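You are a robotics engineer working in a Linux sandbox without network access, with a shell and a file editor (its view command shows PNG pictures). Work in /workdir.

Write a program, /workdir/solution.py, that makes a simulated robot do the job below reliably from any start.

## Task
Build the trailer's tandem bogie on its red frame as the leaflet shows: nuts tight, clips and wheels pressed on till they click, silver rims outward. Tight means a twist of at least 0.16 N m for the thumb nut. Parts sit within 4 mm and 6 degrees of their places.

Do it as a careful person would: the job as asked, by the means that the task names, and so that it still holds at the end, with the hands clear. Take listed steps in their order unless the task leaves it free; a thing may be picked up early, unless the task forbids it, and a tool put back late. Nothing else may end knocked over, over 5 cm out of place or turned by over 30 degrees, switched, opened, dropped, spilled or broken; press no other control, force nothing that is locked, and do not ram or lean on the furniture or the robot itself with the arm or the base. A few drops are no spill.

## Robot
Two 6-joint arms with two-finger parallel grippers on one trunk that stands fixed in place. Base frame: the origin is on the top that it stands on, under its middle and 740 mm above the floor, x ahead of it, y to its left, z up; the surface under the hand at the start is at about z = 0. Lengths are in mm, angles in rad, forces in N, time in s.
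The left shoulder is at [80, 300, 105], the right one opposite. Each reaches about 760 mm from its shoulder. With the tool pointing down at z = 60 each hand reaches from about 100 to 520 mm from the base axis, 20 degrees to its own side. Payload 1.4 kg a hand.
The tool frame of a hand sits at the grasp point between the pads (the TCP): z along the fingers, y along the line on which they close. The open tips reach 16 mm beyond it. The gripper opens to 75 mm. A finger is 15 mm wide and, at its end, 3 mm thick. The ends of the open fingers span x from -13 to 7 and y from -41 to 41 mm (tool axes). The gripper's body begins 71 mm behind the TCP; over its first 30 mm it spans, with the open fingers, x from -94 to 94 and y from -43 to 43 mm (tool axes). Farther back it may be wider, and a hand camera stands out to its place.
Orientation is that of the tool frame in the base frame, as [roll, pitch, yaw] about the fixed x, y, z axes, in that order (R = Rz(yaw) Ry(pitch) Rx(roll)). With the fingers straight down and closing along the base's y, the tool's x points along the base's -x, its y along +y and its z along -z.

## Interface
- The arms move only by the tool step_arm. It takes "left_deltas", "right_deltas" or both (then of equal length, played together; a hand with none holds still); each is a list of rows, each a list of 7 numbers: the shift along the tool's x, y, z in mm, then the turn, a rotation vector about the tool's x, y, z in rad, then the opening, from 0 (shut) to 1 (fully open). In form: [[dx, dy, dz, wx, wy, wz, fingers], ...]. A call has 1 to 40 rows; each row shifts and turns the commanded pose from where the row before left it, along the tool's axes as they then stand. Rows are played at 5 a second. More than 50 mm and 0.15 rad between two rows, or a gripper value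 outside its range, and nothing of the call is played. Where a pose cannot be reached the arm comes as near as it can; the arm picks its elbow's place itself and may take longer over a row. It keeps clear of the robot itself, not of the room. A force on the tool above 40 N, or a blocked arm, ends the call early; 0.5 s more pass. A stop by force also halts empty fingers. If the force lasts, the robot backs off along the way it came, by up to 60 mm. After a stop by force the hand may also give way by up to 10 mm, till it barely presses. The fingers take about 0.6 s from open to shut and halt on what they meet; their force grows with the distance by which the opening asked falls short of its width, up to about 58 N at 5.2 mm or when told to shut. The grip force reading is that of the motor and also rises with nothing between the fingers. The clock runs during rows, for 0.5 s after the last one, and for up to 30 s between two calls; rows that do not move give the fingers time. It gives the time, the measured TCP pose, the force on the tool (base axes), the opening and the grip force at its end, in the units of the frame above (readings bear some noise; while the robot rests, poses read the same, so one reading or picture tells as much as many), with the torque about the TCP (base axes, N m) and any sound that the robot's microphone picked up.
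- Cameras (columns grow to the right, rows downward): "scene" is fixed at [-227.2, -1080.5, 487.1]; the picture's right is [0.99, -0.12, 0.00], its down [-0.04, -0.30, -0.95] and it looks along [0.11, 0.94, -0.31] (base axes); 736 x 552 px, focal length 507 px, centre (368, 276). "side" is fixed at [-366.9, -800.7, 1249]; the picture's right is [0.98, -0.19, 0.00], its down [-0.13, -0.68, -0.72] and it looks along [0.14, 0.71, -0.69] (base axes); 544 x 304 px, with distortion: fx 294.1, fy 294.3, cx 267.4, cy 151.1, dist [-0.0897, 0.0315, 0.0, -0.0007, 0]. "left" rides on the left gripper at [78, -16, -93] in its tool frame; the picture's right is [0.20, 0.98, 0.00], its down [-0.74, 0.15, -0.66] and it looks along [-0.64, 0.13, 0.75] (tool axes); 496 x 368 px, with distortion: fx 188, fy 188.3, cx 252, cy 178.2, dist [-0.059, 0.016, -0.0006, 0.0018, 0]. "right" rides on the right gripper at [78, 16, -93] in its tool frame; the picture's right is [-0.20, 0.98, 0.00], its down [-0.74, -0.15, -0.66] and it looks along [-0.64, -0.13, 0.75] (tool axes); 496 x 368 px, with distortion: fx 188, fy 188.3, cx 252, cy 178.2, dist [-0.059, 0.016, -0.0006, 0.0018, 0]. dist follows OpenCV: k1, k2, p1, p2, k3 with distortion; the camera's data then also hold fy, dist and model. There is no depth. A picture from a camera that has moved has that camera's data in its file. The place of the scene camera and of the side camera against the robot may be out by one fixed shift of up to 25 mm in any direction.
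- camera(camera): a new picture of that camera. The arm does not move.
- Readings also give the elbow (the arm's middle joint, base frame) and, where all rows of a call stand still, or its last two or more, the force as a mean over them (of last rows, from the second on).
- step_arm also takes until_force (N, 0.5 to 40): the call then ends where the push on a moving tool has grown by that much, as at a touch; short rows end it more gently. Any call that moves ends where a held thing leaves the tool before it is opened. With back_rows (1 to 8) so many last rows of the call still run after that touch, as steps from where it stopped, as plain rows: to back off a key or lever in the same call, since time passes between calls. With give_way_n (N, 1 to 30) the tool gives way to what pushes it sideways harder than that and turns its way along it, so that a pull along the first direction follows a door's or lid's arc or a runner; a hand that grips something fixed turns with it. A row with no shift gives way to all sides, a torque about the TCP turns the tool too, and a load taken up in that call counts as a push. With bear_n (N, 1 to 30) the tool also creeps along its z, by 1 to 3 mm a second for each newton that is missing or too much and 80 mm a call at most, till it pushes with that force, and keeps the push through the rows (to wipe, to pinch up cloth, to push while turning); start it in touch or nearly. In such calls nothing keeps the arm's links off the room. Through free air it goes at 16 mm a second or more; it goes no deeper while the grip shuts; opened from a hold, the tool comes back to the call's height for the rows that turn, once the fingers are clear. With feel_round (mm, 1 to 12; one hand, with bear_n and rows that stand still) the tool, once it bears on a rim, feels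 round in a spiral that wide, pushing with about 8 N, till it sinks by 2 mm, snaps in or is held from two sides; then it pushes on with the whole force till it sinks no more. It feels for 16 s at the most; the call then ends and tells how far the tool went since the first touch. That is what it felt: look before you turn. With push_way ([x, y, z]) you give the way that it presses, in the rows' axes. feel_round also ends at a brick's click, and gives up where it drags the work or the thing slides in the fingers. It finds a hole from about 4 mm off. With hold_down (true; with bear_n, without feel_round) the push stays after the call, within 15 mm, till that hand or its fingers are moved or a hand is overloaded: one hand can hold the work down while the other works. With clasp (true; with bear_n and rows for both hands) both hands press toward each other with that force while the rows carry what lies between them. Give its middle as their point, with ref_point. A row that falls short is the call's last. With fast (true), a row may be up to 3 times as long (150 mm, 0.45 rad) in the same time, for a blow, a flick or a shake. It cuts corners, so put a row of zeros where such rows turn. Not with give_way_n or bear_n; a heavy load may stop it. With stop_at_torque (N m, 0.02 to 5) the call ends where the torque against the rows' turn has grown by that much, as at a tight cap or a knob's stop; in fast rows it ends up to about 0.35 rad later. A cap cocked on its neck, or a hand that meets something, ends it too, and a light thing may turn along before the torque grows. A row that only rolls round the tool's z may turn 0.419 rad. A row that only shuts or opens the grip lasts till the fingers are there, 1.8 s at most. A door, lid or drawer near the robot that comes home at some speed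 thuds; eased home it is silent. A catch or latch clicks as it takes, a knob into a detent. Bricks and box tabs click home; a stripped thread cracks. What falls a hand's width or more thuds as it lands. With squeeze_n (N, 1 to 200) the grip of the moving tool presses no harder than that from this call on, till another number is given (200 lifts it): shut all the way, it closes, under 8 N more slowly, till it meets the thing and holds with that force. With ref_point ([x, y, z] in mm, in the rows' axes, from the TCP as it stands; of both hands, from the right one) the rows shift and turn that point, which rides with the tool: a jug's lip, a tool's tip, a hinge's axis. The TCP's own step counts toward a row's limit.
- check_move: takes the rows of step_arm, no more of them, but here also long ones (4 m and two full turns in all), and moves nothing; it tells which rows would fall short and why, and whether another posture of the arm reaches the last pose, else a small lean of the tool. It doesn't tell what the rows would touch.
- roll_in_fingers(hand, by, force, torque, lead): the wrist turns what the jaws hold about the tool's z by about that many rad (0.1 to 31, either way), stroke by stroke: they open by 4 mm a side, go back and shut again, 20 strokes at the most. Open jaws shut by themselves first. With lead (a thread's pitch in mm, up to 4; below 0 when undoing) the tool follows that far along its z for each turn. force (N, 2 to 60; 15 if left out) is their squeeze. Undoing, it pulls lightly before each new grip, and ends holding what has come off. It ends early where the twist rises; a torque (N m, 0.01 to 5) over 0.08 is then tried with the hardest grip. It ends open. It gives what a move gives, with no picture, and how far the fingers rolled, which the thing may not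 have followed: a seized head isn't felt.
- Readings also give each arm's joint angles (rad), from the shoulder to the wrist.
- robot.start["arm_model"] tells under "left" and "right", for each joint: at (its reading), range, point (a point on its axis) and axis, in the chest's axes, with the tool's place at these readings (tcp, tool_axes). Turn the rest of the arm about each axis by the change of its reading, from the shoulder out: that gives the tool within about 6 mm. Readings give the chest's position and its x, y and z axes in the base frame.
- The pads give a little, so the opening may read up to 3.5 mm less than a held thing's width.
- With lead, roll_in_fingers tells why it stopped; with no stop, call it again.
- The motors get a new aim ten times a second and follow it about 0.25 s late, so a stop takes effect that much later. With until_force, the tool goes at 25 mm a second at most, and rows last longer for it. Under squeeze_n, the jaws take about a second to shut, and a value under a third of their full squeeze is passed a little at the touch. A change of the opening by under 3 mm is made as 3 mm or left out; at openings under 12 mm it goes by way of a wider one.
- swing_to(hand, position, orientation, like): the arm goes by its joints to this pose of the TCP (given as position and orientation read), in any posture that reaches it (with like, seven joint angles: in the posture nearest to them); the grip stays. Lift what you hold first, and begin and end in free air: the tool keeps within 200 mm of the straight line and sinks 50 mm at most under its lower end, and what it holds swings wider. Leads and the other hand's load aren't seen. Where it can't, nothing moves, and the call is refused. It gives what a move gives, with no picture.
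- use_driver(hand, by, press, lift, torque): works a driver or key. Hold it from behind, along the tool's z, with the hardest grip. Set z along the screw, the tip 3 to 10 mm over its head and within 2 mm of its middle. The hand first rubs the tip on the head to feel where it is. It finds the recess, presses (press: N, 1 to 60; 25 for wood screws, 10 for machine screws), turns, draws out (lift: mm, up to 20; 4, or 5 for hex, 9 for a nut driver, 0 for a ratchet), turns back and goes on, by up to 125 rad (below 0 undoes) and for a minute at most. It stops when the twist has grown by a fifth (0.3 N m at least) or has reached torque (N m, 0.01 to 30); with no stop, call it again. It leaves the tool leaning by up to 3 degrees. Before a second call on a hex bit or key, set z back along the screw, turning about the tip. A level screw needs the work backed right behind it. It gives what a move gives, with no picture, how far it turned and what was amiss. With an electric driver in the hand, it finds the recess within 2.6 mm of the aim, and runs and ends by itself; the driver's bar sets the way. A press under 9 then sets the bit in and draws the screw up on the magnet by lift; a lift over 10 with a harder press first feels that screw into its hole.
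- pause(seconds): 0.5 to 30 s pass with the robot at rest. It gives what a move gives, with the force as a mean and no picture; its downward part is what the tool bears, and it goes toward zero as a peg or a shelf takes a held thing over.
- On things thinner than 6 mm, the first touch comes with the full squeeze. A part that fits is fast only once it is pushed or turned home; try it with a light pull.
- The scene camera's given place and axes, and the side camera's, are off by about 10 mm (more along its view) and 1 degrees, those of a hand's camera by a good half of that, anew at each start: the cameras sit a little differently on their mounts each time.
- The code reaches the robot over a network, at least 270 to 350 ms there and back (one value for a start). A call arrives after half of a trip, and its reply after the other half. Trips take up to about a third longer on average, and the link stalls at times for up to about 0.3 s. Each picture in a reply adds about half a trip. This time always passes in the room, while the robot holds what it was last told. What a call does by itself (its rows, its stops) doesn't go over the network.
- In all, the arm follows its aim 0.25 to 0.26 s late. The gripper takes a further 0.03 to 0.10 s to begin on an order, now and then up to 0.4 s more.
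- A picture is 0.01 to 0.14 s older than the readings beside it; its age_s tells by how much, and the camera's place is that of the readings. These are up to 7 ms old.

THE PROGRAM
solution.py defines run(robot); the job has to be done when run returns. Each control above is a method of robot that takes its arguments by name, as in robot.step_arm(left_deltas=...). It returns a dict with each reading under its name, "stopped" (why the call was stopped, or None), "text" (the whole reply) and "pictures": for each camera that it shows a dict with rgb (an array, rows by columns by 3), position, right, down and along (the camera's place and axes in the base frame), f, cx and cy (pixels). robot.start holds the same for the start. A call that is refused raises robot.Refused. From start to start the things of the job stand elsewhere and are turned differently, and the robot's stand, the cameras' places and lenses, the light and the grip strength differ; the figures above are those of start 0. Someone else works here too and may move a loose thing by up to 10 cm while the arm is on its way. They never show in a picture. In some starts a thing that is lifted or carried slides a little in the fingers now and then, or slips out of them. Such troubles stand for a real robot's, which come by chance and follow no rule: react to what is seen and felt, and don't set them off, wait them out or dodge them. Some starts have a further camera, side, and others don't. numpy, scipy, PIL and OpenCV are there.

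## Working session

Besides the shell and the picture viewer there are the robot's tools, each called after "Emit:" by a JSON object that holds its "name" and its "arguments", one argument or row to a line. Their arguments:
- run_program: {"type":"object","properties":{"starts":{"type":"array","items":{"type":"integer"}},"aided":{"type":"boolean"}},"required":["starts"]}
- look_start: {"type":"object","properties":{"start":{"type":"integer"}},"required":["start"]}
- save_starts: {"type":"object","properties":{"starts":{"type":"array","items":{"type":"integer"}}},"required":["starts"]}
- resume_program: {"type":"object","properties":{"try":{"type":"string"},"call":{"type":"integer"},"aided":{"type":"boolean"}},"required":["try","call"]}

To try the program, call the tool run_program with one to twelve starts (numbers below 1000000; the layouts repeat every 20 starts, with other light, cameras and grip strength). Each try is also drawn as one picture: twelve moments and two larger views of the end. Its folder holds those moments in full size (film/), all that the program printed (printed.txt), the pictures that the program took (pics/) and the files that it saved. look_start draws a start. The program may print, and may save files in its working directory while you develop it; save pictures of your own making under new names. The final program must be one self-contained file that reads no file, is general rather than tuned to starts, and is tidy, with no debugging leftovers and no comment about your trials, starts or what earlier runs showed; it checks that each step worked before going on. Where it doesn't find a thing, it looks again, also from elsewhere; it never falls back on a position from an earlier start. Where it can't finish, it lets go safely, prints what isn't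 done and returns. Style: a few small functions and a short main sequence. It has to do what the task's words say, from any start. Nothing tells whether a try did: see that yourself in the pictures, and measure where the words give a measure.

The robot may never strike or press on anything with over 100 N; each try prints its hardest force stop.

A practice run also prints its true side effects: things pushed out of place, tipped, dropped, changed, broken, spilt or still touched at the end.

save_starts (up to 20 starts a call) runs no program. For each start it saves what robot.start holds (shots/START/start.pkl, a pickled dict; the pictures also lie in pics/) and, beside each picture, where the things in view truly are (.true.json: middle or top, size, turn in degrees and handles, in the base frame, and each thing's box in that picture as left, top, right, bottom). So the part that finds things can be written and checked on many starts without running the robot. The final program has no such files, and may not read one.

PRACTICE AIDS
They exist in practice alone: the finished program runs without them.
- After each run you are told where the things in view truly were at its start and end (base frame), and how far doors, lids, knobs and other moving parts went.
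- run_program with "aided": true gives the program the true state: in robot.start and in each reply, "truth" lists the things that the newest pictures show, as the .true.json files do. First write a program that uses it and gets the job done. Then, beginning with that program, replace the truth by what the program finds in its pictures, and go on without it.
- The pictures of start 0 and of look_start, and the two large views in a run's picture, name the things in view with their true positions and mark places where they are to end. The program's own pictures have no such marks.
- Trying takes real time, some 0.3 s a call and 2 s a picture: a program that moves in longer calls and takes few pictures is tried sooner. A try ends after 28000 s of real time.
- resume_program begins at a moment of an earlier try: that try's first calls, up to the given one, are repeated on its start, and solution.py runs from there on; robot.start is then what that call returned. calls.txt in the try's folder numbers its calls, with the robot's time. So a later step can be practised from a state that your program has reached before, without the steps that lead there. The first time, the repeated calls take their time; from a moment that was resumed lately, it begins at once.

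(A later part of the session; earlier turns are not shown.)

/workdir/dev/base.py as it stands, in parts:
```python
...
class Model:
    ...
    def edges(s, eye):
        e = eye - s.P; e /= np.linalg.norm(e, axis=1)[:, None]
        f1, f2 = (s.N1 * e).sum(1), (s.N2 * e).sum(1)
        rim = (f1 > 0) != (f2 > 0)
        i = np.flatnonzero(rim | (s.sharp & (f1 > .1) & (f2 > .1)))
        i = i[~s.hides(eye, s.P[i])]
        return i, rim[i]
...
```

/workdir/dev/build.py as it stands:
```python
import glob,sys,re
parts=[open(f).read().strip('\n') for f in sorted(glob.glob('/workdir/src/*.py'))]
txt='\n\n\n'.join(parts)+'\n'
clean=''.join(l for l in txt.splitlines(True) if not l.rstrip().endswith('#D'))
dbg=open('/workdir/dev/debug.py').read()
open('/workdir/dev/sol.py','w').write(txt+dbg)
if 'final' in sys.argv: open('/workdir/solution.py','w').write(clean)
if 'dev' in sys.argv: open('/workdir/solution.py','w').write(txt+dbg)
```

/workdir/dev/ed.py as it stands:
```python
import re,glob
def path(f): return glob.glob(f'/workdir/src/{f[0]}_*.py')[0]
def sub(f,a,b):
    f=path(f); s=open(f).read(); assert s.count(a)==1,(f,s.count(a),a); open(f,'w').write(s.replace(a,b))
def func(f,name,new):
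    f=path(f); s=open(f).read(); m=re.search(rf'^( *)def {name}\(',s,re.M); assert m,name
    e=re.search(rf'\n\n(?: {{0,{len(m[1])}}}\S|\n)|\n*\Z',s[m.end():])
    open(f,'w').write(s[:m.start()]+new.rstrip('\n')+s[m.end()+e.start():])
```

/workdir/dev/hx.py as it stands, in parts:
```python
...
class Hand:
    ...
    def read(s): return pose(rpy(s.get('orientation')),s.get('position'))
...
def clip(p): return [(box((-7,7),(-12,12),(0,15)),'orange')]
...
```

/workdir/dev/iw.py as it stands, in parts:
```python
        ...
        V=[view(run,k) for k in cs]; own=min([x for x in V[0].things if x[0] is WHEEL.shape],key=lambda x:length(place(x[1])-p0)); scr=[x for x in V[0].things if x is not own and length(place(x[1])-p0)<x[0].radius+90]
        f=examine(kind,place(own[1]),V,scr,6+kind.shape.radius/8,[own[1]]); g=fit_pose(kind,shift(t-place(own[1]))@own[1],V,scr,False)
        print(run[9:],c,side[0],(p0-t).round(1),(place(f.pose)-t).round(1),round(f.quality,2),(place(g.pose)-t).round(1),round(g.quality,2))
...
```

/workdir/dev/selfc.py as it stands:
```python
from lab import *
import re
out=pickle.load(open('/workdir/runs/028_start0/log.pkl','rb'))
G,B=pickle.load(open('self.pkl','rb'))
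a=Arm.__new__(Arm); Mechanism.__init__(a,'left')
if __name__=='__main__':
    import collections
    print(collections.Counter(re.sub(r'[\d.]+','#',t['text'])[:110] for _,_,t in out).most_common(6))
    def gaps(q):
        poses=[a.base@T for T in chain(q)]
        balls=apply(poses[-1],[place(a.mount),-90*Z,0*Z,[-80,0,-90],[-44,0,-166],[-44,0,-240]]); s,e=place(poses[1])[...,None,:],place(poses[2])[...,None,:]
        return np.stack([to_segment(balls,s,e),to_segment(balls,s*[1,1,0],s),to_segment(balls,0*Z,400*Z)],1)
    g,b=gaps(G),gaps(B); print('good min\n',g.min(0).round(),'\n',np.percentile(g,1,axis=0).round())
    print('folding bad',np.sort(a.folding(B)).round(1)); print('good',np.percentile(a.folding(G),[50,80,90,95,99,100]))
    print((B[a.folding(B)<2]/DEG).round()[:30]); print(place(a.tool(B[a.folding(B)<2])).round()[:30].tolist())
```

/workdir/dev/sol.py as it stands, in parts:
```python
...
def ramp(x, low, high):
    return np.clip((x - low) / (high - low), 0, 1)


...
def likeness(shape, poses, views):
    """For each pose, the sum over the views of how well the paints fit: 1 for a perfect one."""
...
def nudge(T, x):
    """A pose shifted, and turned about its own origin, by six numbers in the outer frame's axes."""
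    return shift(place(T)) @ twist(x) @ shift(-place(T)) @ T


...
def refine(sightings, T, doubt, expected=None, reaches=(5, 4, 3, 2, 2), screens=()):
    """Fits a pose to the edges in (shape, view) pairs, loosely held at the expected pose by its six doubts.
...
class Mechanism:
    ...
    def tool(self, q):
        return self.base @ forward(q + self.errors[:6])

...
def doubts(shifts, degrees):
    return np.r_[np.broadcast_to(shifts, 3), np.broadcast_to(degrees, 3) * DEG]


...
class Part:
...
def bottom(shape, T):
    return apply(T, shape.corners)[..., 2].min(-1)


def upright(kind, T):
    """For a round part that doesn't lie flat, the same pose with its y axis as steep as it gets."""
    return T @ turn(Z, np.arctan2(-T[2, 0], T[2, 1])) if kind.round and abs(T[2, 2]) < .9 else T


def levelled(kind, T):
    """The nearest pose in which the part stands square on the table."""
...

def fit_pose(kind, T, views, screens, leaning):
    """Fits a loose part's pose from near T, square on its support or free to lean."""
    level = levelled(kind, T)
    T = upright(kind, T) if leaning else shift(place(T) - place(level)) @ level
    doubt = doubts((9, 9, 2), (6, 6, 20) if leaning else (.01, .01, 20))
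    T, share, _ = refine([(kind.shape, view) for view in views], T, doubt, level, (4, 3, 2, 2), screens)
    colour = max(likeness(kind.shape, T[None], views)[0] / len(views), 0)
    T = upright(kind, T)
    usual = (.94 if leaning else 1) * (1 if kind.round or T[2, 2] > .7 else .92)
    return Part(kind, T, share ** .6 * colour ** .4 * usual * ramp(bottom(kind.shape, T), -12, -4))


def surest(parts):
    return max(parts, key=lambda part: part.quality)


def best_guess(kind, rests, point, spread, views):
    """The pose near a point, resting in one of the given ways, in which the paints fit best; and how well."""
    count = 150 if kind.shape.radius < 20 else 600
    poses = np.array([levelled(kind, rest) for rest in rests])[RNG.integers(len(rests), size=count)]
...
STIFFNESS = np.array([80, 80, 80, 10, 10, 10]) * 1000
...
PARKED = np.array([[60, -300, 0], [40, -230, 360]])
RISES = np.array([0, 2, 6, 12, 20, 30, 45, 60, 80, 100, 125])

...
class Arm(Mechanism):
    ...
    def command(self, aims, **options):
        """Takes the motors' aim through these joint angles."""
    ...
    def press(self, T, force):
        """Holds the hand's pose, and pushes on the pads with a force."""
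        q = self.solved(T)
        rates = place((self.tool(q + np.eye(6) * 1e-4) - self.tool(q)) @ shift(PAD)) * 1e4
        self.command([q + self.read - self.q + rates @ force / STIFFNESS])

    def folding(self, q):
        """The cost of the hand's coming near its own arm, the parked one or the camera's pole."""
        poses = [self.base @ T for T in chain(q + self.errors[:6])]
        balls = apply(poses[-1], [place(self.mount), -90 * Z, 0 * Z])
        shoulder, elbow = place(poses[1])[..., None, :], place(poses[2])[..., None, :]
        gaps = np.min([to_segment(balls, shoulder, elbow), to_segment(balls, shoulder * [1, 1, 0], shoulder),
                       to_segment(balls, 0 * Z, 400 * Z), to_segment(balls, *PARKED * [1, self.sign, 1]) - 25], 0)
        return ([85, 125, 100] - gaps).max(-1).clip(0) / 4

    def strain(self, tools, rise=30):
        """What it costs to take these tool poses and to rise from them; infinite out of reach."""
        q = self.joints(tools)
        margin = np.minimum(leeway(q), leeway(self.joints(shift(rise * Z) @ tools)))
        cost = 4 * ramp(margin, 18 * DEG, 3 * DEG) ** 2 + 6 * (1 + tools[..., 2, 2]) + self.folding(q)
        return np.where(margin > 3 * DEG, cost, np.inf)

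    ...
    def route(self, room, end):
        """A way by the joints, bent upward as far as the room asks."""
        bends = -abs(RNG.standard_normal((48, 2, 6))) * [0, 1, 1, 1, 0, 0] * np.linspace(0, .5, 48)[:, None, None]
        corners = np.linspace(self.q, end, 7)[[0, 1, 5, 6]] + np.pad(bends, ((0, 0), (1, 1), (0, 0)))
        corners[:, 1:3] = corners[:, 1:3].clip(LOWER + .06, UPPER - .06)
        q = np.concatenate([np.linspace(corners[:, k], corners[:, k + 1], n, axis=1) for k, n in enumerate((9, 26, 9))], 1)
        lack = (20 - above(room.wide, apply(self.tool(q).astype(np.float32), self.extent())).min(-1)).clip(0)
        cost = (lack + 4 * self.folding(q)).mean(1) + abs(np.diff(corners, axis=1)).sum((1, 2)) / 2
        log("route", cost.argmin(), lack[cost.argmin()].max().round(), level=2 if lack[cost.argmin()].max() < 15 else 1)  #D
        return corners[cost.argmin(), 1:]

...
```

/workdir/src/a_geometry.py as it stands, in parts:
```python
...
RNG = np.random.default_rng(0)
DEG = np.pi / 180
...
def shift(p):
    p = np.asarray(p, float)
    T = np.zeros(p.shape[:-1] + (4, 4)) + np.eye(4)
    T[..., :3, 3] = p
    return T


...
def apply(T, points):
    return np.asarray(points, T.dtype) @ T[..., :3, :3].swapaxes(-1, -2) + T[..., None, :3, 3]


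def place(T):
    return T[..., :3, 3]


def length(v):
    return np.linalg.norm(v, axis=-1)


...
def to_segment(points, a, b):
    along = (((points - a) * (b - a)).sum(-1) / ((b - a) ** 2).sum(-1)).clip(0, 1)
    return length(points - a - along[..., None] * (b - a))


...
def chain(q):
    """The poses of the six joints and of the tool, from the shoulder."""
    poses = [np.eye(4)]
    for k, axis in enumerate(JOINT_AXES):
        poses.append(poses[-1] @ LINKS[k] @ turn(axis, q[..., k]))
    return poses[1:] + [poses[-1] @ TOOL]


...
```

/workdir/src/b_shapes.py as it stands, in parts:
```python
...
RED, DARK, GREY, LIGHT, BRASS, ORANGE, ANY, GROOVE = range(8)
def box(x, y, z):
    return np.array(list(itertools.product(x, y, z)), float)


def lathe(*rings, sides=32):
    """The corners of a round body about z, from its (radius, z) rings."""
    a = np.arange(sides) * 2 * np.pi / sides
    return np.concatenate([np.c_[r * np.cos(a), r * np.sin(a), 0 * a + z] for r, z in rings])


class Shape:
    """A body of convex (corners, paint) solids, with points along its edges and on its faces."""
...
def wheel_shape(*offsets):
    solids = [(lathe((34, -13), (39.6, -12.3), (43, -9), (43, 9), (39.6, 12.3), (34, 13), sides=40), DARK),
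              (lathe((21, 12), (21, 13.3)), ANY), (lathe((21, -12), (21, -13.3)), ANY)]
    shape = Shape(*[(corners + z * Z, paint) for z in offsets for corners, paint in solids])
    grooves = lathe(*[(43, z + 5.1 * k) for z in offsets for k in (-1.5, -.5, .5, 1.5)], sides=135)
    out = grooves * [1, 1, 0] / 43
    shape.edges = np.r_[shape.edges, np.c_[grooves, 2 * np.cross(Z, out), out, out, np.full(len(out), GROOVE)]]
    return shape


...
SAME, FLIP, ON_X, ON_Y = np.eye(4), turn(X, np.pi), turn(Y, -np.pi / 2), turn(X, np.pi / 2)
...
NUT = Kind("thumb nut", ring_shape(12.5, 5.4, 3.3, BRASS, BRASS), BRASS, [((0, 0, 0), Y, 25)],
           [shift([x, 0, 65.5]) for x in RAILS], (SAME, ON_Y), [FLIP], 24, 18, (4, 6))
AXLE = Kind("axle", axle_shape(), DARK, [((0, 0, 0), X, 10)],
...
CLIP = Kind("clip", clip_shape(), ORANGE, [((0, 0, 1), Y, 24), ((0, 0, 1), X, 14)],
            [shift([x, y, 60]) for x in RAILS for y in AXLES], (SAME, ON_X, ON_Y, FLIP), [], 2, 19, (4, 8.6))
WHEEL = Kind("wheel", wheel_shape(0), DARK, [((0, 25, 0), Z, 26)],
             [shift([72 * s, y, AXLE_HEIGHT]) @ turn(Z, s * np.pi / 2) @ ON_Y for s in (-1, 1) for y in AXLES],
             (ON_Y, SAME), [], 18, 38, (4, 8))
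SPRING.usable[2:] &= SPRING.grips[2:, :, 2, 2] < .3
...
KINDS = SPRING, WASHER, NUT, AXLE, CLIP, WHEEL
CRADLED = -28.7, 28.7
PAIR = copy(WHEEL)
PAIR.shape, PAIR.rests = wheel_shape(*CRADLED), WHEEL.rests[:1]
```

```bash
cd /workdir && cp -r src src_033 && cd dev && cat > e2.py <<'EOF'
from ed import *
# ---- shapes
sub('b','''    solids = [(lathe((34, -13), (39.6, -12.3), (43, -9), (43, 9), (39.6, 12.3), (34, 13), sides=40), DARK),
              (lathe((21, 12), (21, 13.3)), ANY), (lathe((21, -12), (21, -13.3)), ANY)]
''','''    solids = [(lathe((32, -13), (40.6, -12.3), (43, -10), (43, 10), (40.6, 12.3), (32, 13), sides=40), DARK)]
    for s in (-1, 1):
        solids += [(lathe((21, 12 * s), (21, 13.3 * s)), ANY), (lathe((4, 12 * s), (4, 13.6 * s), sides=16), DARK)]
''')
sub('b','[], 18, 38, (4, 8))','[], 18, 34, (4, 8))')
sub('b','[FLIP], 24, 18, (4, 6))','[FLIP], 24, 18, (4, 6.8))')
sub('b','[], 2, 19, (4, 8.6))','[], 2, 19, (4, 6))')
sub('b','CRADLED = -28.7, 28.7\n','CRADLE, CRADLED = Shape((box((-40, 40), (-50, 50), (0, 22)), ANY)), (-28.7, 28.7)\n')
# ---- vision
s=open(path('c')).read()+'''

def best_fit(sightings, starts, doubt, expected, screens=(), toll=.02):
    """The best fit from several starts, and its share; each millimetre from the expected pose costs a toll."""
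    fits = [refine(sightings, T, doubt, expected, (4, 3, 2, 2, 2), screens)[:2] for T in starts]
    return max(fits, key=lambda fit: fit[1] - toll * length(place(fit[0]) - place(expected)))
'''
open(path('c'),'w').write(s)
# ---- finding
func('e','fit_pose','''def fit_pose(kind, T, views, screens, leaning):
    """Fits a loose part's pose from near T, square on its support or free to lean."""
    level = levelled(kind, T)
    T = upright(kind, T) if leaning else shift(place(T) - place(level)) @ level
    doubt = doubts((9, 9, 2), (6, 6, 20) if leaning else (.01, .01, 20))
    T, share, _ = refine([(kind.shape, view) for view in views], T, doubt, level, (4, 3, 2, 2), screens)
    colour = max(likeness(kind.shape, T[None], views)[0] / len(views), 0)
    T = upright(kind, T)
    usual = (.94 if leaning else 1) * (1 if kind.round or T[2, 2] > .7 else .92)
    return Part(kind, T, share ** .6 * colour ** .4 * usual * ramp(bottom(kind.shape, T), -12, -4))


def polish(part, views, screens):
    """Fits a part again from poses round its own, lest the fit rest on wrong edges."""
    for size in (3, 1.5):
        starts = nudge(part.pose, RNG.standard_normal((8, 6)) * doubts((size, size, size / 2), (0, 0, size)))
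        part = surest([part, *(fit_pose(part.kind, T, views, screens, False) for T in starts)])
    return part
''')
# ---- motion
func('g','folding','''    def folding(self, q):
        """The cost of the hand's coming near its own arm, the parked one or the camera's pole."""
        poses = [self.base @ T for T in chain(q + self.errors[:6])]
        points = apply(poses[-1], np.r_[HAND_CORNERS, [place(self.mount) - 21 * Z]])
        shoulder, elbow = place(poses[1])[..., None, :], place(poses[2])[..., None, :]
        rods = [(shoulder, elbow, 66), (shoulder * [1, 1, 0], shoulder - 35 * Z, 87), (*PARKED * [1, self.sign, 1], 90), *POLE]
        gap = np.min([to_segment(points, a, b) - radius for a, b, radius in rods], 0).min(-1)
        return ((20 - gap).clip(0) / 3) ** 2 + 8 * ramp(q[..., 2], 120 * DEG, 126 * DEG) * ramp(q[..., 3], 72 * DEG, 79 * DEG)
''')
sub('g','RISES = np','''POLE = (0 * Z, np.array([-84, 0, 400]), 43), (0 * Z, 42 * Z, 78)
HAND_CORNERS = np.array([(x, y * s, z) for x, y, z in ((-77, 44, -68), (-2, 51, -76), (0, 43, 0), (-44, 0, -172))
                         for s in (-1, 1)])
RISES = np''')
sub('g','''        return np.where(margin > 3 * DEG, cost, np.inf)''','''        return np.where(margin > 3 * DEG, cost + 4 * ramp(-self.sign * tools[..., 1, 3], 60, 260), np.inf)''')
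sub('g','''        cost = (lack + 4 * self.folding(q)).mean(1) + abs(np.diff(corners, axis=1)).sum((1, 2)) / 2
''','''        trouble = lack + self.folding(q)
        cost = trouble.mean(1) + trouble.max(1) / 4 + abs(np.diff(corners, axis=1)).sum((1, 2)) / 2
''')
func('g','press','''    def press(self, force, point):
        """Pushes with a point of the tool by a force that grows, stays a while and goes again."""
        rates = place((self.tool(self.q + np.eye(6) * 1e-4) - self.pose) @ shift(point)) * 1e4
        self.command(self.read + np.outer([.2, .4, .55, .7, .8, .9, 1, 1, 1, 1, .7, .4, .15, 0], rates @ force / STIFFNESS))
''')
EOF
python e2.py && python build.py && cat > t.py <<'EOF'
from selfc import *
print('bad',np.sort(a.folding(B)).round(1)); print('good',np.percentile(a.folding(G),[50,80,90,95,99,100]))
EOF
python t.py
```

```text
bad [  0.1   7.5  23.3  30.2  32.2  33.   37.5  40.2  42.7  44.1  47.1  47.6  48.3  50.2  50.4  50.8  51.3  51.9  54.4  55.6  55.9  57.9  59.1  59.5  60.   60.   61.4  61.9  61.9  62.3  62.3  62.6  66.
  66.4  66.9  67.4  67.6  74.3  75.   75.5  76.6  77.1  78.9  79.2  79.3  80.5  80.6  81.1  84.2  84.5  84.5  87.9  91.   91.   94.3  96.5  97.   97.1  97.5  98.6 101.7 101.7 104.5 104.5 104.8 106.2
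 112.7 113.6 114.4 114.4 115.5 122.1 123.  124.6 125.1 125.9 127.4 128.1 130.3 135.1 135.1 135.5 136.2 136.4 138.4 139.1 140.2 140.3 144.1 146.2 148.5 149.6 160.8 161.7 166.6 170.2 172.  175.2 175.2
 187.6 192.  193.9 194.9 194.9 196.7 215.7 222.4 229.3 232.  244.9 259.3 277.6 288.8 288.8 296.1 323.  353.2 368.2 394.1 472.7 474.4 477.9 479.  553.3 640.2]
good [  0.    18.97  59.66 111.39 241.47 536.32]
```

```bash
cd /workdir/dev && cat > t.py <<'EOF'
from selfc import *
def gp(q):
    self=a
    poses = [self.base @ T for T in chain(q + self.errors[:6])]
    points = apply(poses[-1], np.r_[HAND_CORNERS, [place(self.mount) - 21 * Z]])
    shoulder, elbow = place(poses[1])[..., None, :], place(poses[2])[..., None, :]
    rods = [(shoulder, elbow, 66), (shoulder * [1, 1, 0], shoulder - 35 * Z, 87), (*PARKED * [1, self.sign, 1], 90), *POLE]
    return np.array([(to_segment(points, a_, b) - radius).min(-1) for a_, b, radius in rods]).T
g,b=gp(G),gp(B); print(len(G),len(B))
print(np.percentile(g,[0,1,5,20,50],axis=0).round())
print(np.sort(b[:,[0,1,3,4]].min(1)).round()[-60:])
print(np.percentile(g[:,[0,1,3,4]].min(1),[0,1,2,5,10,20,50]).round())
EOF
python t.py
```

```text
2175 125
[[-13. -49. -25.  -2. -11.]
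 [ -7. -26.  39.  23.   6.]
 [  0. -10. 102.  56.  37.]
 [ 16.  17. 244. 118. 101.]
 [ 67.  65. 367. 238. 207.]]
[-10. -10.  -9.  -9.  -9.  -9.  -9.  -9.  -8.  -7.  -7.  -7.  -7.  -7.  -7.  -7.  -7.  -6.  -6.  -6.  -6.  -6.  -5.  -5.  -5.  -5.  -4.  -4.  -4.  -4.  -4.  -4.  -3.  -3.  -3.  -3.  -3.  -3.  -3.
  -2.  -2.  -2.  -2.  -1.  -1.  -1.  -1.  -1.  -1.   0.   0.   1.   1.   2.   3.   3.   4.   8.  12.  19.]
[-49. -26. -19. -10.  -2.   8.  44.]
```

```bash
cd /workdir/dev && grep -A14 Traceback ../runs/033_start16/log.txt | tail -n 22 | cut -c1-160; tail -n 22 ../runs/033_start16/log.txt | cut -c1-160; grep -h shine ../runs/033_*/log.txt | cut -c1-75 | awk '{printf "%s %s %s %s | ", $1,$3,$4,$5} NR%4==0{print ""}'; python - <<'EOF'
import pickle,glob
d=pickle.load(open('/workdir/runs/033_start1/v947.pkl','rb')); print([t for t in d['truth'] if 'wheel' in t['name']])
EOF
```

```text
    ~~~~^^^^^^^^^^^^^^^^^^^^^^^^^^^^^^^
  File "solution.py", line 1427, in pick
    arm.travel(bench.room(), hover, grasp.width + CLEARANCE)
    ~~~~~~~~~~^^^^^^^^^^^^^^^^^^^^^^^^^^^^^^^^^^^^^^^^^^^^^^
  File "solution.py", line 1040, in travel
    self.follow([*self.route(room, down[0]), *down[1:]])
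--
Traceback (most recent call last):
  File "solution.py", line 1805, in run
    plain_run(robot)
    ~~~~~~~~~^^^^^^^
  File "solution.py", line 1701, in run
    if not fit_all(bench, kind):
           ~~~~~~~^^^^^^^^^^^^^
  File "solution.py", line 1693, in fit_all
    recover(bench)
    ~~~~~~~^^^^^^^
  File "solution.py", line 1676, in recover
    arm.relax()
    ~~~~~~~~~^^
  File "solution.py", line 949, in relax
    self.command(np.linspace(self.aim, self.read, 4)[1:])
  File "solution.py", line 949, in relax
    self.command(np.linspace(self.aim, self.read, 4)[1:])
    ~~~~~~~~~~~~^^^^^^^^^^^^^^^^^^^^^^^^^^^^^^^^^^^^^^^^^
  File "solution.py", line 926, in command
    poses = forward(subdivided(np.array([self.aim, *aims])))
                    ~~~~~~~~~~^^^^^^^^^^^^^^^^^^^^^^^^^^^^^
  File "solution.py", line 893, in subdivided
    steps = 8 * untwist(inv(poses[:-1]) @ poses[1:])
                ~~~~~~~^^^^^^^^^^^^^^^^^^^^^^^^^^^^^
  File "solution.py", line 43, in untwist
    w = Rotation.from_matrix(T[..., :3, :3].reshape(-1, 3, 3)).as_rotvec()
        ~~~~~~~~~~~~~~~~~~~~^^^^^^^^^^^^^^^^^^^^^^^^^^^^^^^^^^
  File "scipy/spatial/transform/_rotation.pyx", line 1159, in scipy.spatial.transform._rotation.Rotation.from_matrix
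numpy.linalg.LinAlgError: SVD did not converge

[47] -0.16 0.6 0 | [47] -0.19 0.0 0 | [47] 0.1 -0.09 0 | [47] 0.36 0.0 0 | 
[47] 0.46 -0.11 0 | [47] 0.6 0.0 0 | [47] -0.51 0.45 0 | [47] -0.26 0.0 0 | 
[947] -0.38 -0.47 0.96 | [1109] -0.06 -0.27 0.26 | [1182] 0.48 -0.3 0.58 | [1188] 0.73 -0.37 0.6 | 
[1411] 0.46 0.0 0.58 | [47] 0.0 -0.07 0 | [47] 0.69 0.0 0 | [47] 0.01 -0.11 0 | 
[47] 0.26 -0.41 0 | [47] 0.0 0.55 0 | [47] -0.13 -0.19 0 | [47] -0.11 -0.0 0 | 
[47] 0.53 0.0 0 | [47] 0.32 -0.28 0 | [47] 0.63 0.0 0 | [47] -0.46 0.31 0 | 
[47] -0.12 0.28 0 | [798] 0.0 -0.53 0.77 | [814] 0.0 -0.21 0.4 | [970] 0.31 0.0 0.41 | 
[1024] 0.0 -0.24 0.6 | [1090] 0.68 -0.3 0.63 | [1165] -0.19 0.0 0 | [47] 0.0 0.6 0 | 
[47] -0.18 0.22 0 | [47] -0.43 0.1 0 | [47] -0.2 0.0 0 | [800] 0.13 -0.42 0.53 | 
[860] 0.0 -0.11 0.4 | [866] 0.08 -0.2 0.2 | [1055] 0.31 0.0 0.38 | [1227] 0.0 -0.24 0.5 | 
[1380] 0.0 -0.2 0.49 | [1558] 0.52 -0.3 0.44 | [47] 0.49 -0.09 0 | [47] 0.48 0.0 0 | 
[47] 0.0 -0.09 0 | [47] 0.34 -0.48 0 | [47] 0.44 -0.26 0 | [47] 0.68 0.0 0 | 
[47] -0.46 0.13 0 | [47] -0.2 0.24 0 | [{'name': 'trailer wheel', 'centre': [307.0, 204.0, 50.0], 'size': [86.0, 86.0, 26.0], 'yaw': -77.0, 'tilt': 90, 'foot_top_z': [7.0, 93.0]}, {'name': 'trailer wheel', 'centre': [301.0, -313.0, 50.0], 'size': [86.0, 86.0, 26.0], 'yaw': -113.0, 'tilt': 90, 'foot_top_z': [7.0, 93.0]}, {'name': 'trailer wheel', 'centre': [319.0, 147.0, 50.0], 'size': [86.0, 86.0, 26.0], 'yaw': -77.0, 'tilt': 90, 'foot_top_z': [7.0, 93.0]}, {'name': 'trailer wheel', 'centre': [279.0, -366.0, 50.0], 'size': [86.0, 86.0, 26.0], 'yaw': -113.0, 'tilt': 90, 'foot_top_z': [7.0, 93.0]}]
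```

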